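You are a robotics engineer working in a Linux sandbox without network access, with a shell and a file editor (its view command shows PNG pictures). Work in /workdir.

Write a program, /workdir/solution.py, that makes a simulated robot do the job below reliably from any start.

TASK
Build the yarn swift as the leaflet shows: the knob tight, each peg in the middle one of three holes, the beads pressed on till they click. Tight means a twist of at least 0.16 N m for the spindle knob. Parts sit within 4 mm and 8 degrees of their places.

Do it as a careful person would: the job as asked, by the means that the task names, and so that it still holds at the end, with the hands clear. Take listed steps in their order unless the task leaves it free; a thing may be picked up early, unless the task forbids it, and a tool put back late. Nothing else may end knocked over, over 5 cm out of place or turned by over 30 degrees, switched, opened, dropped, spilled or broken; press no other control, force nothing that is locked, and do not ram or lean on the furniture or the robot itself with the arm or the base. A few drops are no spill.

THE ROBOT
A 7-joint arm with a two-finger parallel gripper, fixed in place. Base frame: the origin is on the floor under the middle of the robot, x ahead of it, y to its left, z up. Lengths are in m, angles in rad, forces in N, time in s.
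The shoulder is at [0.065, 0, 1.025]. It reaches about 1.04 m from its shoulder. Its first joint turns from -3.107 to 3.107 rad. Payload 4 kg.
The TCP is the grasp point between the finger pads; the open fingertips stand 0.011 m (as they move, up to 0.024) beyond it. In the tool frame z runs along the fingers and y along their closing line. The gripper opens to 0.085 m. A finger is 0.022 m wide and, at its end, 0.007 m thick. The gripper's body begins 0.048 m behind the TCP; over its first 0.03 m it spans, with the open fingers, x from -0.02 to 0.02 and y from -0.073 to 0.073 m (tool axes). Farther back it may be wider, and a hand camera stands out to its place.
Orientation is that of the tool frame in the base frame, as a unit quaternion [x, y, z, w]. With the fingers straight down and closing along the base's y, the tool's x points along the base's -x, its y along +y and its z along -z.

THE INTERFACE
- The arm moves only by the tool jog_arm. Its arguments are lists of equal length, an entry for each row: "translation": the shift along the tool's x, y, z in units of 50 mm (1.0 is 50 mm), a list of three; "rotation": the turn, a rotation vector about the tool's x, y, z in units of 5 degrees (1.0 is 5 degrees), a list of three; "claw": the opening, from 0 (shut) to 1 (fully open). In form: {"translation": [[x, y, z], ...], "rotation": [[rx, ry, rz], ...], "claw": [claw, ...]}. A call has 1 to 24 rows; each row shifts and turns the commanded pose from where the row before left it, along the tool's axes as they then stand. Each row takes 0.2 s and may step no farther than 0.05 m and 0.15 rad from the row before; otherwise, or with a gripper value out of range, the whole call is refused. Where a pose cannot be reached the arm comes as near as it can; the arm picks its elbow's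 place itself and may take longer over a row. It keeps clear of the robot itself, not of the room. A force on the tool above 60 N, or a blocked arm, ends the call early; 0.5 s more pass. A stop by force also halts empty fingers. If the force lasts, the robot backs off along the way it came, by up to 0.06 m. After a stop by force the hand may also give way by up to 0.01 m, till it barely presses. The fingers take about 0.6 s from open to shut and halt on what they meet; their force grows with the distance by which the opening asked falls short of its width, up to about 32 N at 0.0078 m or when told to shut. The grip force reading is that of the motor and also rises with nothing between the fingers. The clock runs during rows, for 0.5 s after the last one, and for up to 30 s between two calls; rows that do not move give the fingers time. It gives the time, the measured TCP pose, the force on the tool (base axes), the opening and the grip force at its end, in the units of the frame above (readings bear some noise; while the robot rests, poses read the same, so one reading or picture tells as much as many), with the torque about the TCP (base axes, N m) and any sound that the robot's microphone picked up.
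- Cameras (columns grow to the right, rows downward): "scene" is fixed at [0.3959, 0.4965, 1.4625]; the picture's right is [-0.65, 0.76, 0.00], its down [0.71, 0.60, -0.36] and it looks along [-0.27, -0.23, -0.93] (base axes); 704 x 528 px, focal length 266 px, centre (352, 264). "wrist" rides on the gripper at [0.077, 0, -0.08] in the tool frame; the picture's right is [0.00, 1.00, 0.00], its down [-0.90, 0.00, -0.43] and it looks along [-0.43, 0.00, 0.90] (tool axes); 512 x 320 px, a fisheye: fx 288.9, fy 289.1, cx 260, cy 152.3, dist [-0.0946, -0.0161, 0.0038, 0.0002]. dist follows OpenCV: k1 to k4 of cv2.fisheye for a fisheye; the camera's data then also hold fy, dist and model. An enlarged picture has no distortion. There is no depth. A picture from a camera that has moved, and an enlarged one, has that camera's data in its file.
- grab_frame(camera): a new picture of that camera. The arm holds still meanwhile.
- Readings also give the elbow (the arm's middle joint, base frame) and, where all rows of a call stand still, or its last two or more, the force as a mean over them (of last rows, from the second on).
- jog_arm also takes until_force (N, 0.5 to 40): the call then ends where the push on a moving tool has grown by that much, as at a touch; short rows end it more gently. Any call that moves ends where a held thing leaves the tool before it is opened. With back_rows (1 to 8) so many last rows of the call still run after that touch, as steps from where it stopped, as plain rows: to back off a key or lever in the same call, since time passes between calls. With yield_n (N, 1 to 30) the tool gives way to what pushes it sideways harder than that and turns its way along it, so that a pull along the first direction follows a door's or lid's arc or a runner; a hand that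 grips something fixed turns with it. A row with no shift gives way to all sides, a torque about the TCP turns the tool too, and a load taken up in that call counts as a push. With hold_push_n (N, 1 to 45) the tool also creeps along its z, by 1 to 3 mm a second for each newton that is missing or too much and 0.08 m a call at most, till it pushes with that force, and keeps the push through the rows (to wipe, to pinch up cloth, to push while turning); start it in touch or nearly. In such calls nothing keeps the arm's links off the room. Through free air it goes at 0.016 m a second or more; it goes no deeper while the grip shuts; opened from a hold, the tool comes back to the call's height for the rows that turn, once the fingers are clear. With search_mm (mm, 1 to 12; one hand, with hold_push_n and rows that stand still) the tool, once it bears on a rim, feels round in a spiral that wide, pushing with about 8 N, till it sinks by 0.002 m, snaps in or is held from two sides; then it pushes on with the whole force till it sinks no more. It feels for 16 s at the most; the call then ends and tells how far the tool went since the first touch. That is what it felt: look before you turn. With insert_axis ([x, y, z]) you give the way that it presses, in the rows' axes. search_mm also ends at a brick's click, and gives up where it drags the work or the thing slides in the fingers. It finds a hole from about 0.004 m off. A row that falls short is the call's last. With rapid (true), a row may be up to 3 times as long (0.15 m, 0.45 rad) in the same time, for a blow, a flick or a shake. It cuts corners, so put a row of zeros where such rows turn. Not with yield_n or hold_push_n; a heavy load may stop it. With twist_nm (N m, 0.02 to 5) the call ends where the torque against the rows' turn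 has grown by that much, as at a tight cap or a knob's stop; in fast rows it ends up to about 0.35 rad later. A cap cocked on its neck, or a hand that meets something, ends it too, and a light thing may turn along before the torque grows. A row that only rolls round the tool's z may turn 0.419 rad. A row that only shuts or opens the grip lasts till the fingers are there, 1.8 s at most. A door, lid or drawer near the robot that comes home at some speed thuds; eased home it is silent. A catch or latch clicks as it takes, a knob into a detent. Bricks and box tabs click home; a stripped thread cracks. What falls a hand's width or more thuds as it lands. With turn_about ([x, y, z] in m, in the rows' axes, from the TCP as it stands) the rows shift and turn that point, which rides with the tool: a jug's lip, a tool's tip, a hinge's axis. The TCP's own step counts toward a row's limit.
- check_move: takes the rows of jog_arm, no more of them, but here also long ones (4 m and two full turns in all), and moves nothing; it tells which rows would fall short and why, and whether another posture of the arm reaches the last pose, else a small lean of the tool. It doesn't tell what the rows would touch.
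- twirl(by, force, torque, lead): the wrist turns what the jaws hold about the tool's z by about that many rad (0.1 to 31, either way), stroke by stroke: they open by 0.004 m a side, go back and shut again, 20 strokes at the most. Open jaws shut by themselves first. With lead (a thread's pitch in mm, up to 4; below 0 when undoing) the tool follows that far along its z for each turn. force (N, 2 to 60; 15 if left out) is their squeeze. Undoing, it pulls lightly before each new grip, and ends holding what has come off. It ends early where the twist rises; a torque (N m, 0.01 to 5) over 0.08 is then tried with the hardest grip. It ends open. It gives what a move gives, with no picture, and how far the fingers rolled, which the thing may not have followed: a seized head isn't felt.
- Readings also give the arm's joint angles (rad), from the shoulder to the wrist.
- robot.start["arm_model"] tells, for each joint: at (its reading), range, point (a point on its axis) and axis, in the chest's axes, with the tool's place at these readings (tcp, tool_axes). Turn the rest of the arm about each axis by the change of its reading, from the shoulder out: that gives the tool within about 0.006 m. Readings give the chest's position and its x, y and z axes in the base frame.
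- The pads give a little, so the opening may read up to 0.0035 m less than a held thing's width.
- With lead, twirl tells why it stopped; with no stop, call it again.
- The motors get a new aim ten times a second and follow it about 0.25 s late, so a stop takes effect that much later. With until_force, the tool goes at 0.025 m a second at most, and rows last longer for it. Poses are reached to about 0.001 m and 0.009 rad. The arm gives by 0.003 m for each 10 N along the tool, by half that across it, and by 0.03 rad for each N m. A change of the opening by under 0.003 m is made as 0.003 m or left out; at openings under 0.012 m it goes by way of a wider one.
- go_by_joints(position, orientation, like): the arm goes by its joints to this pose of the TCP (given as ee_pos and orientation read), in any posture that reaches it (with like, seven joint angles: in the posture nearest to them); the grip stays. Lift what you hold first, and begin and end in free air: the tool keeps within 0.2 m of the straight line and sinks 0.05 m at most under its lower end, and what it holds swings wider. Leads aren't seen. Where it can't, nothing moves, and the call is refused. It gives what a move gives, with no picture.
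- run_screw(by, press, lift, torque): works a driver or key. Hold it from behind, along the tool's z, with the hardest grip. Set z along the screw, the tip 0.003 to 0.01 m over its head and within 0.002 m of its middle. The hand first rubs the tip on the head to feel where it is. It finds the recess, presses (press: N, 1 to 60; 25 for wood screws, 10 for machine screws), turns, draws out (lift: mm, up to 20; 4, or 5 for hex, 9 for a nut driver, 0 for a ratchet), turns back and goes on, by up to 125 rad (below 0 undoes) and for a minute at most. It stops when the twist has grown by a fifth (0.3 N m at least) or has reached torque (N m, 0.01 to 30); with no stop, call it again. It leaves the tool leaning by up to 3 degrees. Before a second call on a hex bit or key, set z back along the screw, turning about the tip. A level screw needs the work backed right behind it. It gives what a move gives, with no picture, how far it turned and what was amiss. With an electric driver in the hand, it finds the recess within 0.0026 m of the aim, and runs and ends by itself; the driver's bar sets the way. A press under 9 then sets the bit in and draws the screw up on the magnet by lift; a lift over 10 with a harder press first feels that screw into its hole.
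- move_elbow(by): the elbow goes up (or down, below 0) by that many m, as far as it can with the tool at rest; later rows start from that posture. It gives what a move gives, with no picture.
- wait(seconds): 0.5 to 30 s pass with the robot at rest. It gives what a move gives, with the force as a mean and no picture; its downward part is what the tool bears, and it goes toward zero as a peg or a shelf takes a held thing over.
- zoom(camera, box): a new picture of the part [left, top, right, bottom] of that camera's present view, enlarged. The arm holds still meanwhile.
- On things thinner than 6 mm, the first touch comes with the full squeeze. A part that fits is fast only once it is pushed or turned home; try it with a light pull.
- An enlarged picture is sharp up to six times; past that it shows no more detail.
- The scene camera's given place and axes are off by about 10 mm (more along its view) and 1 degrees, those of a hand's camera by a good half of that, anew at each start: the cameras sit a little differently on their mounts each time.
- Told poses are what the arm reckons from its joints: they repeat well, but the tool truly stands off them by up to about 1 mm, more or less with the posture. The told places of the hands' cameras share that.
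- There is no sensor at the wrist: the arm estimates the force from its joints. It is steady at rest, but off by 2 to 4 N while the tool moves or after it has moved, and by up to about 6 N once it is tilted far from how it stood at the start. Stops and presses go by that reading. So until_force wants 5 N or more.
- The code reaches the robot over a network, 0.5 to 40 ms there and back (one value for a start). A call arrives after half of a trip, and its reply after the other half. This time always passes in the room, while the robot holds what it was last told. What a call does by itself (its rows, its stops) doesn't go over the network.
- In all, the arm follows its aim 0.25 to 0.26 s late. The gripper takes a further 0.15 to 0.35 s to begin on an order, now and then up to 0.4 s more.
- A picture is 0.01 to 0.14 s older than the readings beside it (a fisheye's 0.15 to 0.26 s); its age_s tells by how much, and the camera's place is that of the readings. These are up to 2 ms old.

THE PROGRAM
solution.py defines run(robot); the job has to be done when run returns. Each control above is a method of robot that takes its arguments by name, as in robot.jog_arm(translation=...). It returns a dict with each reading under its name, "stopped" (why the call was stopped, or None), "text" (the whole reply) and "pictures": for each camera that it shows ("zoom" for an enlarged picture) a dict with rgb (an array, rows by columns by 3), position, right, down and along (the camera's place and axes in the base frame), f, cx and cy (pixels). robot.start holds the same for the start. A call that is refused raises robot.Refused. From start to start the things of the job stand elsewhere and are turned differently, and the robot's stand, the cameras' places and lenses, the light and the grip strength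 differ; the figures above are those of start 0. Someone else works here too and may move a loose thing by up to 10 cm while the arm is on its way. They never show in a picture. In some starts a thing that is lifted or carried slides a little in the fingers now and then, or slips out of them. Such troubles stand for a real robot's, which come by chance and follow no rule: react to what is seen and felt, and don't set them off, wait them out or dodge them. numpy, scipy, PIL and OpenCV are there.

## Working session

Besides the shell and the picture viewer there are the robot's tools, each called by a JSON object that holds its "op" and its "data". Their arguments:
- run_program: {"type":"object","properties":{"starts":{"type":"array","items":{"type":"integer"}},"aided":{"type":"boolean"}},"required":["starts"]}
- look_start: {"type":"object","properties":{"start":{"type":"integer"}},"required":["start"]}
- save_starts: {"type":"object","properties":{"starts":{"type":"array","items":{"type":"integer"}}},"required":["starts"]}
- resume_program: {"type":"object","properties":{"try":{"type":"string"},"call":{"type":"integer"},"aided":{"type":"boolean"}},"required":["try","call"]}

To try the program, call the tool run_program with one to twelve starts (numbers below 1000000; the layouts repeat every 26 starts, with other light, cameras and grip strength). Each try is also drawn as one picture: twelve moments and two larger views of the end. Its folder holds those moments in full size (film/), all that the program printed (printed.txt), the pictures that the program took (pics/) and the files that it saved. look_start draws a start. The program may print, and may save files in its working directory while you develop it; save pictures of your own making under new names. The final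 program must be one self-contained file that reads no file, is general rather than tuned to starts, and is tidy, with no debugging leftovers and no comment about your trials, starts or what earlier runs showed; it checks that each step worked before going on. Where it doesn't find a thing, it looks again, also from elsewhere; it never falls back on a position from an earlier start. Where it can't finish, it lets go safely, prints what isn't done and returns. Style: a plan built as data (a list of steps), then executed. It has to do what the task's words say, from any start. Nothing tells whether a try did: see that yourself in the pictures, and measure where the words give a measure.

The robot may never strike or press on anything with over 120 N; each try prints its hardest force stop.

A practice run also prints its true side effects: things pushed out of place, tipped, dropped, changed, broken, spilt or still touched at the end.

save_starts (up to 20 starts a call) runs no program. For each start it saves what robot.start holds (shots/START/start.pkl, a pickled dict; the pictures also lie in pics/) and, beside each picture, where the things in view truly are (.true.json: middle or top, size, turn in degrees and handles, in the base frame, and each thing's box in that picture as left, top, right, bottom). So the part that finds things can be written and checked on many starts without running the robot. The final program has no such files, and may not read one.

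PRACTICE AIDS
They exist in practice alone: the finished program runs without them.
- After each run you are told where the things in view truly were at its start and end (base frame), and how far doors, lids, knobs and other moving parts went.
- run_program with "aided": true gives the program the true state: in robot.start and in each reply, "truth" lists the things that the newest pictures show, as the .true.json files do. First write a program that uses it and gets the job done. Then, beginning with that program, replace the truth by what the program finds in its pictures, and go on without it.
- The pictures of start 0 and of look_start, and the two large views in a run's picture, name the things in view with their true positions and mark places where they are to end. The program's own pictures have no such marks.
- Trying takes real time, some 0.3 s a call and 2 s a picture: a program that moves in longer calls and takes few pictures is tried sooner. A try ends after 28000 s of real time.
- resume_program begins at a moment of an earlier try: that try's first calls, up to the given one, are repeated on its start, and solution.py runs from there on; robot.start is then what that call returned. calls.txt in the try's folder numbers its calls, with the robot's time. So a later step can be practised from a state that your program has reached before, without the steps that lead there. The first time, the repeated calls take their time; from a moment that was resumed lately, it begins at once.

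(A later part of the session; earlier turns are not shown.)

```bash
cd /workdir; cat dev/p1.py dev/p2.py
```

```text
"""Builds the yarn swift: finds the parts with the hand camera and fits them in the leaflet's order."""
from collections import Counter
from dataclasses import dataclass, field, replace
from typing import Callable

import cv2
import numpy as np
from scipy.optimize import least_squares
from scipy.spatial.transform import Rotation

MM = 1e-3
DEG = np.pi / 180
UP = np.array([0.0, 0.0, 1.0])
TABLE = 0.74


class Trouble(Exception):
    """An attempt at a step went wrong."""


class Lost(Trouble):
    """A part is nowhere to be found; trying again won't help."""


# ---------------------------------------------------------------- geometry

def wrap(angle, period=2 * np.pi):
    return (angle + period / 2) % period - period / 2


def heading(angle):
    """Level unit vectors at these angles from the x axis."""
    angle = np.asarray(angle, float)
    return np.stack([np.cos(angle), np.sin(angle), np.zeros_like(angle)], -1)


def turn(vector):
    return Rotation.from_rotvec(vector).as_matrix()


def turn_between(a, b):
    """The rotation vector from axes a to axes b, given in a."""
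    return Rotation.from_matrix(a.T @ b).as_rotvec()


def norm(v):
    return np.linalg.norm(v, axis=-1)


def flat(v):
    return np.asarray(v) * (1, 1, 0)


def at_height(p, z):
    return np.array([p[0], p[1], z])


@dataclass(frozen=True)
class Pose:
    p: np.ndarray
    R: np.ndarray = field(default_factory=lambda: np.eye(3))

    def __matmul__(self, other):
        return Pose(self.out(other.p), self.R @ other.R)

    def __add__(self, shift):
        return Pose(self.p + shift, self.R)

    def inverse(self):
        back = np.linalg.inv(self.R)
        return Pose(-back @ self.p, back)

    def out(self, points):
        return np.asarray(points) @ self.R.T + self.p

    def into(self, points):
        return (points - self.p) @ self.R

    @property
    def yaw(self):
        return np.arctan2(self.R[1, 0], self.R[0, 0])

    @property
    def tilt(self):
        return np.arccos(np.clip(self.R[2, 2], -1, 1))


def upright(p, yaw=0.0):
    return Pose(np.asarray(p, float), turn(yaw * UP))


def about(axis, angle):
    """A turn about the vertical through this point."""
    return upright(axis, angle) @ Pose(-axis)


@dataclass(frozen=True)
class Solid:
    """A box, or with round=True a cylinder about z of radius half[0]."""
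    pose: Pose
    half: np.ndarray
    round: bool = False

    def distance(self, points):
        q = np.abs(self.pose.into(points))
        if self.round:
            q = np.stack([np.hypot(q[..., 0], q[..., 1]), q[..., 2]], -1) - self.half[::2]
        else:
            q = q - self.half
        return norm(np.maximum(q, 0)) + np.minimum(q.max(-1), 0)

    def surface(self):
        """Points along its edges, about a centimetre apart."""
        x, y, z = self.half
        if self.round:
            rim = x * heading(np.arange(20) * np.pi / 10)
            points = [rim + up * UP for up in np.linspace(-z, z, int(z / 0.006) + 2)]
        else:
            points = [[(along, a, b) for a in (-y, y) for b in (-z, z)]
                      for along in np.linspace(-x, x, int(x / 0.006) + 2)]
        return self.pose.out(np.vstack(points))


def cylinder(radius, low, high):
    return Solid(Pose(UP * (low + high) / 2 * MM), np.array([radius, radius, (high - low) / 2]) * MM, True)


def block(x0, x1, width, low, high):
    return Solid(Pose(np.array([x0 + x1, 0, low + high]) / 2 * MM), np.array([x1 - x0, width, high - low]) / 2 * MM)


def distance_to(solids, points):
    nearest = np.full(points.shape[:-1], np.inf)
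    for solid in solids:
        nearest = np.minimum(nearest, solid.distance(points))
    return nearest


# ---------------------------------------------------------------- the parts
# A part's frame has its origin in the middle of its underside. Sizes are in mm here. An outline is a
# list of edges, each a row of points with a row of tangents, as seen from an eye in the part's frame.

def circle(radius, z, x=0.0, n=48):
    out = heading(np.arange(n) * 2 * np.pi / n)
    return radius * out + (x, 0, z), np.cross(UP, out)


def near_arc(radius, z, eye, n=16):
    half = 0.85 * np.arccos(min(1.0, radius / max(norm(eye[:2]), 1e-6)))
    out = heading(np.arctan2(eye[1], eye[0]) + np.linspace(-half, half, n if half > 0.3 else 0))
    return radius * out + z * UP, np.cross(UP, out)


def far_arc(radius, z, eye, n=24):
    """The part of a top rim that stands out against what lies behind it."""
    half = np.pi - np.arccos(min(1.0, radius / max(norm(eye[:2]), 1e-6)))
    out = heading(np.arctan2(-eye[1], -eye[0]) + 0.9 * np.linspace(-half, half, n))
    return radius * out + z * UP, np.cross(UP, out)


def segment(a, b, n):
    a, b = np.array(a, float), np.array(b, float)
    return a + (np.arange(n)[:, None] + 0.5) / n * (b - a), np.tile((b - a) / norm(b - a), (n, 1))


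def flanks(radius, low, high, eye, n=12):
    away = norm(eye[:2])
    if away < 1.6 * radius:
        return []
    sides = radius * heading(np.arctan2(eye[1], eye[0]) + np.array([-1, 1]) * np.arccos(radius / away))
    return [segment(side + low * UP, side + high * UP, n) for side in sides]


def dome(radius, z, eye, n=48):
    """The contour of a ball, where it lies on the ball's upper half."""
    sight = eye - z * UP
    away = norm(sight)
    axes = np.linalg.svd(sight[None])[2]
    out = heading(np.arange(n) * 2 * np.pi / n) @ axes[[1, 2, 0]]
    points = sight * (radius / away) ** 2 + out * radius * np.sqrt(1 - (radius / away) ** 2)
    upper = points[:, 2] > -1.0
    return points[upper] + z * UP, np.cross(sight / away, out)[upper]


def ring_outline(height, *radii):
    return lambda eye: [circle(r, height, n=48 if r > 10 else 32) for r in radii]


def base_outline(eye):
    return [circle(75.3, 5.5, n=72), circle(66, 15.5, n=72), circle(20.8, 40.6), circle(2, 108, n=20),
            *flanks(4.7, 46, 92, eye)]


def arm_outline(notched_top):
    def outline(eye):
        edges = [circle(5.2, 11 if notched_top else 22, n=32)]
        for end in (-1, 1):
            edges += [circle(5.25, 22, x=end * x, n=32) for x in (100, 140, 180)]
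            edges += [segment((end * 18, y, 22), (end * 198, y, 22), 45) for y in (-15, 15)]
            edges += [segment((end * x, -13, 22), (end * x, 13, 22), 8) for x in (200, 15.4)[:1 + notched_top]]
        return edges
    return outline


def cross_outline(eye):
    edges = [circle(5.25, 22, x=x, n=16) for x in (100, 180)] + [segment((200, -13, 22), (200, 13, 22), 6)]
    edges += [segment((28, y, 22), (198, y, 22), 30) for y in (-15, 15)]
    quarters = [turn(k * np.pi / 2 * UP) for k in range(4)]
    return [(points @ quarter, tangents @ quarter) for points, tangents in edges for quarter in quarters]


def knob_outline(eye):
    """The ten-sided top, the edges that bound the knob, and its round neck."""
    edges = [near_arc(14, 0, eye)]
    for side in range(10):
        out = heading((side + 0.5) * np.pi / 5)
        facets = [-UP, out, 0.8 * out + 0.6 * UP, UP]
        for (r, z), below, above in zip([(17, 6), (17, 14), (14.05, 18)], facets, facets[1:]):
            a, b = r * heading(np.array([side, side + 1]) * np.pi / 5) + z * UP
            if z == 18 or (below @ (eye - a)) * (above @ (eye - a)) < 0:
                edges.append(segment(0.9 * a + 0.1 * b, 0.1 * a + 0.9 * b, 7))
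    return edges


def peg_top_outline(eye):
    return [circle(2.72, 101, n=24), far_arc(3.97, 99.4, eye, 16), far_arc(7, 89.7, eye),
            *flanks(3.97, 93, 99, eye, 4), *flanks(7, 74, 86, eye, 4)]


def peg_outline(eye):
    return [*peg_top_outline(eye), *flanks(7, 20, 72, eye), near_arc(7, 16.5, eye, 20), *flanks(5, 2, 14, eye, 4)]


def bead_outline(eye):
    return [dome(10.95, 9.5, eye), near_arc(10.95, 0, eye, 20)]


def rack_outline(eye):
    corners = 50 * np.array([[1, 1, 0], [-1, 1, 0], [-1, -1, 0], [1, -1, 0], [1, 1, 0]]) + 21 * UP
    return [segment(a, b, 20) for a, b in zip(corners, corners[1:])]


# Colours are judged as (red, green, blue), scaled so that the table's brightness is 1.

def red(c):
    return c[0] > 1.5 * c[1]


def teal(c):
    return c[1] > 1.2 * c[0]


def plain(c):
    return not red(c) and not teal(c)


def light(c):
    return plain(c) and c[1] ** 2 > 1.22 * c[2]


def dark(c):
    return plain(c) and not light(c)


@dataclass(frozen=True, eq=False)
class Kind:
    name: str
    outline: Callable
    solids: tuple
    size: tuple             # length, breadth and height (mm)
    colour: Callable
    count: int = 1
    period: float = 0.0     # the turn after which it looks the same; 0 if it is round
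    width: float = 0.0      # between the fingers (mm)
    grip: tuple = (0, 1.5)  # x and z (mm) of the fingers' lowest corner
    leans: tuple = (25, 35, 15, 50)     # of the fingers from the part's axis (degrees), the best first
    telling: int = 20       # so many points of its outline have to show to tell it from other things


def ring(name, colour, height, *radii, **more):
    across = 2 * radii[0]
    return Kind(name, ring_outline(height, *radii), (cylinder(radii[0], 0, height),), (across, across, height),
                colour, width=across, **more)


BASE = Kind("base", base_outline, (cylinder(75, 0, 5.5), cylinder(66, 0, 15.5), cylinder(42, 0, 23),
                                   cylinder(20.8, 0, 40.6), cylinder(4.7, 0, 94), cylinder(2, 0, 108)),
            (150, 150, 108), light, width=10, grip=(0, 55), leans=(25, 35))
BEARING = ring("ball bearing", plain, 11, 20, 16.3, 9, 5.1)
WASHER = ring("thrust washer", light, 9, 25, 5.1)
COLLAR = ring("brass collar", plain, 12, 17.9, 5.1)
DISC = ring("yarn rest disc", teal, 10, 23.9, 7.5, count=4, leans=(30, 40, 50))
PALE_ARM = Kind("pale arm", arm_outline(True),
                (block(-200, -15.4, 30, 0, 22), block(15.4, 200, 30, 0, 22), block(-16, 16, 30, 0, 11)),
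                (400, 30, 22), light, period=np.pi, width=30, leans=(10, 20, 30))
DARK_ARM = Kind("dark arm", arm_outline(False), (block(-200, 200, 30, 0, 22),),
                (400, 30, 22), dark, period=np.pi, width=30, grip=(-30, 1.5), leans=(10, 20, 30))
KNOB = Kind("spindle knob", knob_outline, (cylinder(16.5, 6, 14), cylinder(13.5, 0, 18)),
            (34, 34, 18), dark, period=np.pi / 5, width=32.5, leans=(0,))
PEG = Kind("yarn peg", peg_outline, (cylinder(5, 0, 16), cylinder(6.9, 16, 89), cylinder(3, 89, 101)),
           (14, 14, 101), plain, count=4, width=14, grip=(0, 57), leans=(20, 27, 12, 35), telling=60)
PEG_TOP = replace(PEG, outline=peg_top_outline)
BEAD = Kind("peg bead", bead_outline, (cylinder(10.9, 0, 10), cylinder(6, 0, 18)),
            (22, 22, 20), red, count=4, width=22)
RACK = Kind("peg rack", rack_outline, (block(-50, 50, 100, 0, 21),), (100, 100, 21), light, period=np.pi / 2)
CROSS = Kind("cross", cross_outline, (), (400, 400, 22), plain, period=np.pi / 2, width=30, grip=(-185, 8))
ARMS = (PALE_ARM, DARK_ARM)
KINDS = (BASE, RACK, PALE_ARM, DARK_ARM, BEARING, WASHER, COLLAR, KNOB, DISC, BEAD, PEG)
RACK_HOLES = np.array([(x, y, 4.7) for x in (-25, 25) for y in (-25, 25)]) * MM


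@dataclass(eq=False)
class Thing:
    kind: Kind
    pose: Pose
    fitted: bool = False

    def solids(self):
        return [replace(s, pose=self.pose @ s.pose) for s in self.kind.solids]

    def surface(self):
        return np.vstack([s.surface() for s in self.solids()])

    @property
    def top(self):
        return self.pose.out(self.kind.size[2] * MM * UP)


# ---------------------------------------------------------------- pictures

def sample(image, pixels):
    pixels = np.asarray(pixels, np.float32)
    return cv2.remap(image, pixels[..., 0], pixels[..., 1], cv2.INTER_LINEAR, borderMode=cv2.BORDER_CONSTANT)


def told_pose(picture):
    axes = np.column_stack([picture["right"], picture["down"], picture["along"]])
    return Pose(np.array(picture["position"], float), Rotation.from_matrix(axes).as_matrix())


def project(lens, points):
    """Pixels of points that are given in the camera's frame."""
    x, y, z = np.moveaxis(points, -1, 0)
    if lens.get("model") == "fisheye":
        r = np.hypot(x, y) + 1e-12
        t = np.minimum(np.arctan2(r, z), 1.4)
        scale = t * np.polyval([*lens["dist"][::-1], 1], t * t) / r
    else:
        scale = 1 / np.maximum(z, 1e-4)
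    return np.stack([lens["cx"] + lens["f"] * scale * x, lens["cy"] + lens.get("fy", lens["f"]) * scale * y], -1)


@dataclass(frozen=True)
class Match:
    pose: Pose
    quality: float      # the share of the visible outline that lies on an edge of the picture
    count: int          # the visible points of the outline


class View:
    """A picture, with the means to lay a part's outline on its edges."""

    def __init__(self, picture, camera, fingers=np.zeros((0, 4))):
        self.picture, self.camera, self.fingers = picture, camera, fingers
        self.rgb = np.ascontiguousarray(picture["rgb"])
        self.slopes = {}

    def pixels(self, points):
        return project(self.picture, self.camera.into(points))

    def unhidden(self):
        """A mask of the pixels that show the room and not the fingers or the lens's dark corners."""
        mask = cv2.erode((self.rgb.max(-1) > 0).astype(np.uint8), np.ones((5, 5), np.uint8))
        centres = self.fingers[:, :3]
        sizes = 1.25 * self.picture["f"] * self.fingers[:, 3] / norm(centres - self.camera.p) + 3
        for centre, size in zip(np.round(self.pixels(centres)).astype(int).tolist(), sizes):
            cv2.circle(mask, centre, int(size), 0, -1)
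        return mask

    def slope(self, blur):
        """The picture's gradients along columns and rows, and the size of their noise."""
        if blur not in self.slopes:
            image = cv2.GaussianBlur(16 * np.sqrt(self.rgb.astype(np.float32)), (0, 0), blur)
            gx, gy = (cv2.Sobel(image, -1, *d) * blur / 8 for d in ((1, 0), (0, 1)))
            self.slopes[blur] = gx, gy, float(np.median(norm(gx[::4, ::4])))
        return self.slopes[blur]

    def shows(self, points, own=(), others=()):
        """Which points are in the picture and not behind the fingers or these solids."""
        uv = self.pixels(points)
        seen = np.all((uv > 3) & (uv < np.array(self.rgb.shape[1::-1]) - 4), -1)
        rays = self.camera.p - points
        length = norm(rays)
        rays = rays / length[:, None]
        to_ball = self.fingers[:, :3] - points[:, None]
        along = np.clip(np.einsum("nkj,nj->nk", to_ball, rays), 0, length[:, None])
        seen &= np.all(norm(to_ball - along[..., None] * rays[:, None]) > self.fingers[:, 3], 1)
        middle = points.mean(0) if len(points) else self.camera.p
        others = [s for s in others if s.distance(middle) < 0.3]
        steps = np.minimum(np.arange(0, 0.16, 0.003), length[seen, None])
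        path = points[seen, None] + steps[..., None] * rays[seen, None]
        seen[seen] = (distance_to(own, path).min(1) > -0.6 * MM) & (distance_to(others, path).min(1) > 1.5 * MM)
        return seen

    def outline(self, kind, pose, others=()):
        """The visible points of a part's outline and their tangents, in the part's frame."""
        edges = kind.outline(pose.into(self.camera.p) / MM)
        points, tangents = np.vstack([e[0] for e in edges]) * MM, np.vstack([e[1] for e in edges])
        seen = self.shows(pose.out(points), Thing(kind, pose).solids(), others)
        return points[seen], tangents[seen]

    def normals(self, pose, points, tangents):
        uv = self.pixels(pose.out(points))
        along = self.pixels(pose.out(points + 1e-4 * tangents)) - uv
        return uv, along[:, ::-1] * (1, -1) / (norm(along)[:, None] + 1e-12)

    def crossing(self, pixels, normals, blur):
        """The gradient's size across and along an edge with these normals."""
        gx, gy, _ = self.slope(blur)
        a, b = sample(gx, pixels), sample(gy, pixels)
        nx, ny = normals[..., :1], normals[..., 1:]
        return norm(a * nx + b * ny), norm(a * ny - b * nx)

    def slide(self, pose, points, tangents, reach):
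        """The level shift, up to reach, that lays the outline best on edges, and its score."""
        uv, normals = self.normals(pose, points, tangents)
        middle = pose.out(points).mean(0)
        per_metre = (self.pixels(middle + MM * np.eye(3)[:2]) - self.pixels(middle)) / MM
        pixel = 1 / norm(per_metre).max()
        blur = float(np.clip(round(reach / pixel / 20), 1.5, 5))
        steps = np.arange(-int(reach / pixel / blur), int(reach / pixel / blur) + 1) * pixel * blur
        shifts = np.stack(np.meshgrid(steps, steps), -1).reshape(-1, 2)
        shifts = shifts[norm(shifts) <= reach]
        scores = []
        for some in np.array_split(shifts, len(shifts) // 2000 + 1):
            across, along = self.crossing(uv + (some @ per_metre)[:, None], normals[None], blur)
            scores.append(np.tanh((across - along) / 10).mean(1))
        scores = np.concatenate(scores)
        return np.append(shifts[scores.argmax()], 0), scores.max()

    def edges_near(self, uv, normals, width):
        """For each outline pixel, the nearest clear edge within width, and whether there is one."""
        offsets = np.arange(-width - 0.5, width + 0.6, 0.5)
        across, along = self.crossing(uv[:, None] + offsets[:, None] * normals[:, None], normals[:, None], 1.0)
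        inner = across[:, 1:-1]
        peaks = (inner >= across[:, :-2]) & (inner > across[:, 2:]) & (inner > 1.5 * along[:, 1:-1])
        peaks &= inner > max(1.5, 3.5 * self.slope(1.0)[2])
        best = (peaks * np.sqrt(inner) * np.exp(-(offsets[1:-1] / width) ** 2)).argmax(1)
        rows = np.arange(len(uv))
        a, b, c = (across[rows, best + k] for k in range(3))
        found = peaks[rows, best]
        offset = offsets[best + 1] + found * 0.25 * (a - c) / np.minimum(a - 2 * b + c, -1e-6)
        return uv + offset[:, None] * normals, found

    def match(self, kind, pose, reach, others=(), give=(5, 5, 0, 0, 0, 0), yaws=(0,), axes=np.eye(3)):
        """Fits a part near pose. give: how far it may shift (mm) and turn (degrees) along these axes."""
        best = (-np.inf, pose)
        for yaw in yaws:
            start = Pose(pose.p, pose.R @ turn(yaw * UP))
            points, tangents = self.outline(kind, start, others)
            if len(points) >= 16:
                shift, score = self.slide(start, points, tangents, reach)
                best = max(best, (score, start + shift), key=lambda b: b[0])
        start = best[1]
        points, tangents = self.outline(kind, start, others)
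        if len(points) < 16:
            return Match(pose, 0.0, 0)
        spread = np.array(give) * np.repeat([MM, DEG], 3)
        free = np.diag(spread)[spread > 0]
        pivot = start.out(points).mean(0)

        def moved(x):
            change = x @ free
            rotation = turn(axes @ change[3:])
            return Pose(pivot + rotation @ (start.p - pivot) + axes @ change[:3], rotation @ start.R)

        x = np.zeros(len(free))
        for width in (5, 3.5, 2.5, 2):
            uv, normals = self.normals(moved(x), points, tangents)
            edges, found = self.edges_near(uv, normals, width)

            def misses(x):
                return ((self.pixels(moved(x).out(points[found])) - edges[found]) * normals[found]).sum(1)

            x = least_squares(lambda x: np.append(misses(x), 0.5 * x), x, loss="soft_l1" if width > 4 else "cauchy",
                              f_scale=0.7, xtol=1e-4, ftol=1e-4).x
        return Match(moved(x), float((np.abs(misses(x)) < 1.2).sum() / len(points)), len(points))
```

```bash
cd /workdir; cat dev/p3.py dev/p4.py
```

```text
# ---------------------------------------------------------------- the hand

SHOULDER = np.array([0.06, 0.0, 1.025])
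UPPER_ARM, FOREARM, WRIST_TO_TCP = 0.4208, 0.3143, 0.3095
JOINT_SENSES = np.array([1, 1, -1, 1, -1, 1, -1])
JOINT_ENDS = np.array([3.05, 2.2, 3.05, 2.9, 3.05, 2.3, 3.05])
SWIVELS = np.arange(-5, 10) * 0.1       # of the elbow to the right, round the line from shoulder to wrist
WRIST_REACH = (0.29, 0.712)     # from the shoulder, short of the folded and the stretched arm
MAST = np.array([-0.055, 0.16, 0.0])    # the robot's own, which the elbow may meet on a swing to the left
FULL_OPENING = 0.085
PAD_HALF_WIDTH = 0.011


def attitude(yaw, lean):
    """Tool axes with the camera on the side yaw and the fingers leaning out that way."""
    out = heading(yaw)
    x = np.cos(lean) * out + np.sin(lean) * UP
    z = np.sin(lean) * out - np.cos(lean) * UP
    return np.column_stack([x, np.cross(z, x), z])


def yaw_and_lean(axes):
    return np.arctan2(axes[0, 1], -axes[1, 1]), np.arctan2(axes[2, 0], -axes[2, 2])


def bearing(p):
    return np.arctan2(p[1] - SHOULDER[1], p[0] - SHOULDER[0])


def radius(p):
    return norm(flat(p - SHOULDER))


def wrist(tool):
    return tool.p - WRIST_TO_TCP * tool.R[:, 2]


def stretch(tool):
    return norm(wrist(tool) - SHOULDER)


def overreach(tool):
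    """How far the wrist would lie outside its working range."""
    return max(0.0, stretch(tool) - WRIST_REACH[1], WRIST_REACH[0] - stretch(tool))


def twist(tool):
    """About how far the last joint would stand from the middle of its range."""
    return abs(wrap(yaw_and_lean(tool.R)[0] - bearing(tool.p)))


def postures(tool):
    """The joint angles that reach this pose: a row for each swivel and each way to bend the wrist."""
    line, right = (wrist(tool) - SHOULDER) / stretch(tool), heading(bearing(wrist(tool)) - np.pi / 2)
    span = np.clip(stretch(tool), 0.2, UPPER_ARM + FOREARM - MM)
    lift = np.arccos((UPPER_ARM ** 2 + span ** 2 - FOREARM ** 2) / (2 * UPPER_ARM * span))
    bend = np.arccos((span ** 2 - UPPER_ARM ** 2 - FOREARM ** 2) / (2 * UPPER_ARM * FOREARM))
    out = np.outer(np.cos(SWIVELS), np.cross(right, line)) + np.outer(np.sin(SWIVELS), right)
    along, hinge = np.cos(lift) * line + np.sin(lift) * out, np.cross(out, line)
    upper_arm = Rotation.from_matrix(np.stack([np.cross(hinge, along), hinge, along], -1))
    hand = (upper_arm * Rotation.from_rotvec([0, bend, 0])).inv() * Rotation.from_matrix(tool.R * (-1, -1, 1))
    angles = np.column_stack([upper_arm.as_euler("ZYZ"), np.full(len(SWIVELS), bend), hand.as_euler("ZYZ")])
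    other_way = angles * (1, 1, 1, 1, 1, -1, 1) + np.pi * np.array([0, 0, 0, 0, 1, 0, 1])
    return wrap(np.vstack([angles, other_way]) * JOINT_SENSES)


def links(angles):
    """The places of the elbow and the wrist and the tool's axes, for each row of joint angles."""
    angles = angles * JOINT_SENSES
    upper_arm = Rotation.from_euler("ZYZ", angles[:, :3])
    forearm = upper_arm * Rotation.from_euler("Y", angles[:, 3:4])
    elbow = SHOULDER + upper_arm.apply(UPPER_ARM * UP)
    axes = (forearm * Rotation.from_euler("ZYZ", angles[:, 4:])).as_matrix() * (-1, -1, 1)
    return elbow, elbow + forearm.apply(FOREARM * UP), axes


def strain(angles):
    """A cost for each posture that is near a joint's end, a straight shoulder, a straight or wound wrist, or the mast."""
    elbow, end, _ = links(angles)
    to_the_right = np.cross(elbow - SHOULDER, end - SHOULDER)[:, 2] / radius(end)
    upper_arm, forearm = (norm(flat(np.linspace(elbow, to, 12) - MAST)).min(0) for to in (SHOULDER, end))
    wants = [*((0.5 - JOINT_ENDS + np.abs(angles)).T / 0.15), (0.35 - angles[:, 1]) / 0.12,
             (0.6 - np.abs(angles[:, 5])) / 0.25, (np.abs(angles[:, 4]) - np.where(angles[:, 5] > 0, 2.1, 1.3)) / 0.25,
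             (0.16 - upper_arm) / 0.012, (0.12 - forearm) / 0.012]
    return (np.maximum(wants, 0) ** 2).sum(0) + ((to_the_right - 0.07) / 0.18) ** 2


def least_strain(tool):
    return strain(postures(tool)).min()


def fingertip(opening):
    """How far the fingertips stand beyond the TCP; the fingers swing on parallel links."""
    return np.sqrt(0.05715 ** 2 - (0.0366 - (FULL_OPENING - opening) / 2) ** 2) - 0.0331


def finger_balls(opening):
    """Balls (x, y, z, radius) that cover the fingers, in the tool's frame."""
    tip, y = fingertip(opening), opening / 2
    balls = [(x, y + 0.0036, tip - back, 0.0045) for x in (-0.0075, 0, 0.0075) for back in np.arange(4, 40, 6) * MM]
    for x in (-0.006, 0.006):
        balls += [(x, y + 0.011, tip - 0.026, 0.008), (x, y + 0.014, tip - 0.038, 0.011),
                  (x, y + 0.02, tip - 0.052, 0.013), (x, 0.039 + y / 2, -0.052, 0.015), (x, 0.052, -0.072, 0.016)]
    balls = np.array(balls)
    return np.vstack([balls, balls * (1, -1, 1, 1)])


BODY_BALLS = np.array([(0, y, -0.066, 0.021) for y in (-0.03, -0.01, 0.01, 0.03)]
                      + [(0, 0, -back, 0.046) for back in np.arange(0.115, 0.33, 0.03)]
                      + [(0.08, 0, -0.095, 0.028), (0.055, 0, -0.115, 0.025), (0.06, 0, -0.16, 0.04)])


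def hand_balls(opening):
    return np.vstack([finger_balls(opening), BODY_BALLS])


def room(solids, tools, balls):
    """The least distance between these solids and these balls, for each pose of the tool."""
    centres = np.array([tool.out(balls[:, :3]) for tool in tools])
    return np.minimum((distance_to(solids, centres) - balls[:, 3]).min(1), 1.0)


def straight(start, goal, step=0.03):
    shift, rotation = goal.p - start.p, turn_between(start.R, goal.R)
    count = int(np.ceil(max(norm(shift) / step, norm(rotation) / 0.12, 1)))
    return [Pose(start.p + k * shift, start.R @ turn(k * rotation)) for k in np.arange(1, count + 1) / count]


def swing(start, goal, angles):
    """The poses of a swing round the shoulder that keeps the wrist, now at these joint angles, from winding up."""
    def polar(tool, near):
        yaw, lean = yaw_and_lean(tool.R)
        angle = bearing(tool.p)
        return np.array([radius(tool.p), angle, tool.p[2], near + wrap(yaw - angle - near), lean])

    begin = polar(start, angles[4] + angles[6])
    change = polar(goal, 0.0) - begin
    length = norm(change[:3] * (1, max(begin[0], begin[0] + change[0]), 1))
    count = int(np.ceil(max(length / 0.03, np.hypot(change[1] + change[3], change[4]) / 0.11, 1)))
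    return [Pose(at_height(SHOULDER + r * heading(angle), z), attitude(angle + roll, lean))
            for r, angle, z, roll, lean in begin + np.arange(1, count + 1)[:, None] / count * change]


def within_reach(tool, farthest=1.0):
    """The pose, shifted toward or away from the shoulder till the arm reaches it."""
    inward = -heading(bearing(tool.p))
    tool = tool + max(0.0, radius(tool.p) - farthest) * inward
    while stretch(tool) > WRIST_REACH[1] and radius(tool.p) > 0.35:
        tool = tool + 0.005 * inward
    while stretch(tool) < WRIST_REACH[0]:
        tool = tool + -0.005 * inward
    return tool


class Hand:
    """Moves the tool and keeps its latest readings."""

    def __init__(self, robot):
        self.robot = robot
        self.opening = FULL_OPENING
        self.holding = 0.0      # the width of what the fingers hold
        self.heard = ""
        self.note(robot.start)
        self.aim = self.pose    # the commanded pose, from which the tool gives way under a load

    def note(self, reply):
        self.reply = reply
        self.pose = Pose(np.array(reply["ee_pos"], float), Rotation.from_quat(reply["orientation"]).as_matrix())
        self.angles = np.array(reply["joint angles"], float)
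        self.force = np.array(reply["ft_force"], float)
        self.width = reply["width"]
        self.heard += str(reply.get("heard", ""))
        if reply.get("stopped") or any(key.startswith("out of reach") for key in reply):
            self.aim = self.pose
        if self.width < self.holding - 0.007:
            self.holding = 0.0
            raise Trouble("the part slipped out of the fingers")
        return not reply.get("stopped")

    def follow(self, path, still=0, **guard):
        """Runs through these poses, a row each. False if the move was stopped."""
        path = [self.aim, *(straight(self.aim, path[0], 0.045) if path else []), *path[1:]]
        path += path[-1:] * still
        for first in range(0, len(path) - 1, 24):
            poses = path[first:first + 25]
            rows = [a.inverse() @ b for a, b in zip(poses, poses[1:])]
            self.aim = poses[-1]
            if not self.note(self.robot.jog_arm(
                    translation=[(s.p / 0.05).tolist() for s in rows],
                    rotation=[(turn_between(np.eye(3), s.R) / (5 * DEG)).tolist() for s in rows],
                    claw=[float(self.opening / FULL_OPENING)] * len(rows), **guard)):
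                return False
        return True

    def line(self, goal, step=0.03, **options):
        return self.follow(straight(self.aim, goal, step), **options)

    def shift(self, by, step=0.03, **options):
        return self.line(self.aim + by, step, **options)

    def settle(self, goal, point=np.zeros(3), within=0.45 * MM):
        """Brings a point that rides with the tool to where goal puts it, as nearly as the joints allow."""
        for attempt in range(7):
            miss = goal.out(point) - self.pose.out(point)
            askew = norm(turn_between(self.pose.R, goal.R))
            if norm(flat(miss)) < within + attempt * 0.05 * MM and abs(miss[2]) < 1.5 * MM and askew < 0.013:
                return
            target = self.aim + miss * (0.7 if norm(miss) < 1.5 * MM else 1)
            if askew > 0.01:
                target = self.aim @ self.pose.inverse() @ goal
            if not self.line(target, 0.005, still=2, until_force=14):
                break
        if norm(goal.out(point) - self.pose.out(point)) > 3 * MM:
            raise Trouble("the hand doesn't get to its place")

    def hop(self, tool, angles):
        """Goes by the joints to this pose, in this posture. False if the move was stopped."""
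        try:
            reply = self.robot.go_by_joints(position=tool.p.tolist(), like=angles.tolist(),
                                            orientation=Rotation.from_matrix(tool.R).as_quat().tolist())
        except self.robot.Refused:
            return self.line(tool)
        self.aim = tool
        return self.note(reply)

    def set_opening(self, opening):
        self.opening = float(np.clip(opening, 0, FULL_OPENING))
        self.holding = 0.0
        self.follow([], still=1)

    def rest(self, seconds=0.5):
        self.note(self.robot.wait(seconds=seconds))


class Eye:
    """Takes pictures with the hand camera, whose true mount on the hand is found by calibration."""

    def __init__(self, hand):
        self.hand = hand
        self.lens = hand.robot.start["pictures"]["wrist"]
        told = hand.pose.inverse() @ told_pose(self.lens)
        self.axes = Pose(np.zeros(3), told.R)
        self.mount = self.axes.inverse() @ told

    def camera(self, tool):
        return tool @ self.axes @ self.mount

    def tool_for(self, target, yaw, lean, distance, aside=(0, 0)):
        """The tool's pose that has target at this distance before the camera, off its axis by aside."""
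        tool = Pose(np.zeros(3), attitude(yaw, lean))
        return tool + (target - self.camera(tool).out([*aside, distance]))

    def view(self, picture, tool, camera):
        balls = np.vstack([finger_balls(self.hand.width), BODY_BALLS[:4]])
        balls[:, :3] = tool.out(balls[:, :3])
        return View(picture, camera, balls)

    def foresee(self, tool):
        """A view from this pose, good for asking what it would show."""
        return self.view(self.lens, tool, self.camera(tool))

    def taken(self, picture):
        return self.view(picture, self.hand.pose, Pose(self.hand.pose.p, told_pose(picture).R) @ self.mount)

    def wide(self):
        self.hand.rest()
        return self.taken(self.hand.robot.grab_frame(camera="wrist")["pictures"]["wrist"])

    def look(self, points, margin=0.01):
        """An enlarged picture of these points and what lies within margin of them."""
        self.hand.rest()
        around = (np.reshape(points, (-1, 1, 3)) + margin * heading(np.arange(8) * np.pi / 4)).reshape(-1, 3)
        uv = self.foresee(self.hand.pose).pixels(around)
        size = np.array(self.lens["rgb"].shape[1::-1], float)
        low, high = np.clip(uv.min(0), 0, size), np.clip(uv.max(0), 0, size)
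        half = np.clip((high - low).max() / 2, 40, size[1] / 2)
        middle = np.clip((low + high) / 2, half, size - half)
        box = [*(middle - half).tolist(), *(middle + half).tolist()]
        return self.taken(self.hand.robot.zoom(camera="wrist", box=box)["pictures"]["zoom"])

    def calibrate(self, sightings):
        """Fits the mount to (camera, point) pairs: one point of known height, as each view placed it."""
        frames = [camera @ self.mount.inverse() for camera, _ in sightings]
        seen = np.array([camera.into(point) for camera, point in sightings])
        rough = np.median([point for _, point in sightings], 0)

        def mount(x):
            return self.mount @ Pose(x[:3] * MM, turn(x[3:6] * MM))

        def misses(x):
            point = at_height(rough[:2] + x[6:] * MM, TABLE + DISC.size[2] * MM)
            rays = np.array([(frame @ mount(x)).into(point) for frame in frames])
            return (rays - seen * rays[:, 2:] / seen[:, 2:])[:, :2] / MM

        x = least_squares(lambda x: np.append(misses(x), x[:6] / 50), np.zeros(8), loss="soft_l1", f_scale=0.3).x
        if np.percentile(norm(misses(x)), 75) > 0.8:
            raise Trouble("the views of the calibration don't agree")
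        self.mount = mount(x)


# ---------------------------------------------------------------- the table

CELL = 0.002
GRID = np.stack(np.meshgrid(np.arange(-0.95, 1.1, CELL), np.arange(-1.0, 1.0, CELL), [TABLE + 0.006]), -1)[:, :, 0]


def grown(mask, by):
    size = 2 * int(round(by / CELL)) + 1
    return cv2.dilate(mask.astype(np.uint8), cv2.getStructuringElement(cv2.MORPH_ELLIPSE, (size, size))) > 0


def shrunk(mask, by):
    return ~grown(~mask, by)


def patches(mask, least):
    """The connected parts of a mask that cover at least this area."""
    count, labels, stats, _ = cv2.connectedComponentsWithStats(mask.astype(np.uint8), connectivity=4)
    return [labels == k for k in range(1, count) if stats[k, cv2.CC_STAT_AREA] * CELL ** 2 >= least]


@dataclass(frozen=True)
class Blob:
    pose: Pose          # its middle, with x along its length
    length: float
    breadth: float
    colour: np.ndarray


class Map:
    """A picture laid out on the plane of the table."""

    def __init__(self, view, reach=0.42):
        self.view = view
        column, row = np.round((view.camera.p - GRID[0, 0])[:2] / CELL).astype(int)
        cells = int(reach / CELL)
        self.window = np.s_[max(row - cells, 0):row + cells, max(column - cells, 0):column + cells]
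        self.points = GRID[self.window]
        pixels = view.pixels(self.points)
        rgb = cv2.blur(sample(view.rgb, pixels).astype(np.float32), (2, 2)) + 4
        self.seen = (sample(view.unhidden(), pixels) > 0) & (view.camera.into(self.points)[..., 2] > 0)
        blueness = np.log(rgb[..., 2] / rgb[..., :2].max(-1))
        bluish = self.seen & (blueness > 0.04)
        if not bluish.any():
            raise Trouble("the table isn't in view")
        self.bare = self.seen & (blueness > 0.3 * np.median(blueness[bluish]))
        self.colours = rgb / np.median(rgb[bluish].mean(-1))

    def beneath(self, point):
        """Whether the camera looks down steeply enough on this point."""
        return norm(flat(point - self.view.camera.p)) < 0.9 * (self.view.camera.p[2] - TABLE)

    def cover(self, solids):
        """The cells that these solids hide."""
        eye = self.view.camera.p
        mask = np.zeros(self.seen.shape, np.uint8)
        for solid in solids:
            rays = solid.surface() - eye
            cast = eye + rays * (self.points[0, 0, 2] - eye[2]) / np.minimum(rays[:, 2:], -0.02)
            cells = np.round((cast - self.points[0, 0])[:, :2] / CELL).astype(np.int32)
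            cv2.fillConvexPoly(mask, cv2.convexHull(cells), 1)
        return mask > 0

    def blobs(self, solids):
        """What lies on the table beneath the camera, besides these solids."""
        known = grown(self.cover(solids), 0.004)
        strange = grown(shrunk(self.seen & ~self.bare & ~known, CELL), CELL)
        for patch in patches(strange, 1.2e-4):
            rim = grown(patch, 0.006) & ~grown(patch, CELL) & self.seen & ~known
            if patch.sum() * CELL ** 2 < 0.035 and rim.any() and self.bare[rim].mean() > 0.6:
                middle, sides, angle = cv2.minAreaRect(self.points[patch][:, :2].astype(np.float32))
                yaw = angle * DEG + (sides[1] > sides[0]) * np.pi / 2
                if self.beneath(at_height(middle, TABLE)):
                    yield Blob(upright(at_height(middle, TABLE), yaw), max(sides) + CELL, min(sides) + CELL,
                               np.median(self.colours[patch], 0))

    def paper_edge(self):
        """Points where a large bright sheet borders on the bare table."""
        bright = self.seen & ~self.bare & (self.colours[..., 1] > 1.15)
        sheets = [grown(patch, 0.004) & self.bare for patch in patches(grown(bright, CELL), 0.022)]
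        return self.points[np.any([np.zeros_like(bright), *sheets], 0)]


def leaflet_solids(edge):
    """The leaning leaflet, from points on its border, most of which lie along its foot."""
    if len(edge) < 100:
        return []

    def best_line(yaw):
        depth = edge @ heading(yaw)
        counts, bounds = np.histogram(depth, np.arange(depth.min(), depth.max() + 0.016, 0.008))
        return counts.max(), yaw, bounds[counts.argmax()] + 0.004

    _, yaw, depth = max(best_line(yaw) for yaw in bearing(edge.mean(0)) + np.arange(-50, 50, 0.5) * DEG)
    foot = upright(at_height(depth * heading(yaw), TABLE), yaw)
    along = foot.into(edge)
    ends = np.percentile(along[np.abs(along[:, 0]) < 0.006, 1], [1, 99])
    board = Pose(np.array([0, ends.mean(), 0]), turn([0, -60 * DEG, 0])) @ Pose(np.array([0.15, 0, -0.06]))
    return [Solid(foot @ board, np.array([0.16, max(np.ptp(ends) / 2, 0.44 - np.ptp(ends) / 2) + 0.01, 0.06]))]


def guesses(kind, blob):
    """The poses in which a part of this kind could make this blob, or a blob of which this is a part."""
    length, breadth, height = np.array(kind.size) * MM
    along = blob.pose.R[:, 0]
    if not kind.colour(blob.colour):
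        return []
    if kind is PEG:
        if not (0.06 < blob.length < 0.125 and blob.breadth < 0.024):
            return []
        return [lying(kind, blob.pose.p + way * (blob.length / 2 - height), way) for way in (along, -along)]
    if kind in ARMS:
        return [blob.pose] * bool(0.15 < blob.length < 1.1 * length and 0.8 < blob.breadth / breadth < 1.9)
    if not (0.75 < blob.length / length < 1.2 + 0.8 * height / length and blob.breadth > 0.4 * breadth):
        return []
    turns = np.linspace(0, kind.period, int(kind.period / (11 * DEG)), endpoint=False) if kind.period else [0]
    return [upright(blob.pose.p, blob.pose.yaw + by) for by in turns]


def lying(kind, foot, way):
    """The pose of a round part on its side, with its x axis down and its top toward way."""
    return Pose(at_height(foot, TABLE + kind.size[1] / 2 * MM), np.column_stack([-UP, np.cross(way, -UP), way]))


def sight(view, kind, pose, reach, others=()):
    """Fits a part that rests in this pose but for a level shift and a turn about the vertical.

    An arm is also tried farther along its length, since its edges and most of its holes fit there as well.
    """
    turns = kind.period > 0 or pose.tilt > 0.5
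    starts = [pose + by * pose.R[:, 0] for by in (np.arange(-6, 7) * 0.02 if kind in ARMS else [0])]
    match = max((view.match(kind, start, reach, others, give=(5, 5, 3, 0, 0, 8 * turns)) for start in starts),
                key=lambda match: match.quality)
    ray = match.pose.out(kind.size[2] * MM * UP) - view.camera.p
    return replace(match, pose=match.pose + ray * (pose.p[2] - match.pose.p[2]) / ray[2])


class Scene:
    """What is known to stand on the table."""

    def __init__(self, eye):
        self.eye = eye
        self.things = []
        self.held = None
        self.leaflet = []
        self.paper_edge = np.zeros((0, 3))
        self.table = np.zeros(GRID.shape[:2], bool)

    def of(self, kind):
        return [thing for thing in self.things if thing.kind is kind]

    def loose(self, *kinds):
        return [t for t in self.things if t.kind in (kinds or KINDS) and not t.fitted and t is not self.held]

    def missing(self):
        return [kind for kind in KINDS if len(self.of(kind)) < kind.count]

    def forget(self, thing):
        self.things = [other for other in self.things if other is not thing]

    def solids(self, *but):
        return self.leaflet + [s for thing in self.things if thing not in (self.held, *but) for s in thing.solids()]

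    def notice(self, charting=False):
        """Looks round: forgets the loose things that are gone from their places and finds the new ones."""
        chart = Map(self.eye.wide())
        if charting:
            self.table[chart.window] |= chart.bare
            self.paper_edge = np.vstack([self.paper_edge, chart.paper_edge()])
            self.leaflet = leaflet_solids(self.paper_edge)
        for thing in self.loose():
            place = shrunk(chart.cover(thing.solids()), 0.004)
            open_to_view = place & chart.seen & ~grown(chart.cover(self.solids(thing)), 0.004)
            if open_to_view.sum() > max(12, 0.3 * place.sum()) and chart.bare[open_to_view].mean() > 0.45:
                self.forget(thing)
        for blob in chart.blobs(self.solids()):
            self.identify(blob, [kind for kind in KINDS if kind is not PEG])
        for rack in self.of(RACK):
            if PEG in self.missing() and chart.beneath(rack.pose.p):
                self.count_pegs(rack)
            for blob in chart.blobs(self.solids()) if PEG in self.missing() else []:
                self.identify(blob, [PEG])

    def identify(self, blob, kinds):
        open_kinds = [kind for kind in kinds if sum(thing.fitted for thing in self.of(kind)) < kind.count]
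        trials = [(kind, pose) for kind in open_kinds for pose in guesses(kind, blob)]
        if trials:
            ends = blob.pose.out([(way * (blob.length - blob.breadth) / 2, 0, 0.01) for way in (-1, 1)])
            view = self.eye.look(ends, blob.breadth / 2 + 0.025)
            self.add(*max(((kind, sight(view, kind, pose, 0.016, self.solids())) for kind, pose in trials),
                          key=lambda trial: trial[1].quality))

    def count_pegs(self, rack):
        view = self.eye.look([rack.pose.p, rack.pose.p + 0.106 * UP], 0.05)
        for hole in rack.pose.out(RACK_HOLES):
            if all(norm(flat(peg.pose.p - hole)) > 0.02 for peg in self.of(PEG)):
                self.add(PEG, sight(view, PEG, Pose(hole), 0.004, self.solids()))

    def add(self, kind, match):
        if match.quality >= 0.5 and match.count >= 25:
            for earlier in self.loose(kind):
                if kind.count == 1 or norm(earlier.pose.p - match.pose.p) < kind.size[1] * MM:
                    self.forget(earlier)
            self.things.append(Thing(kind, match.pose))
```

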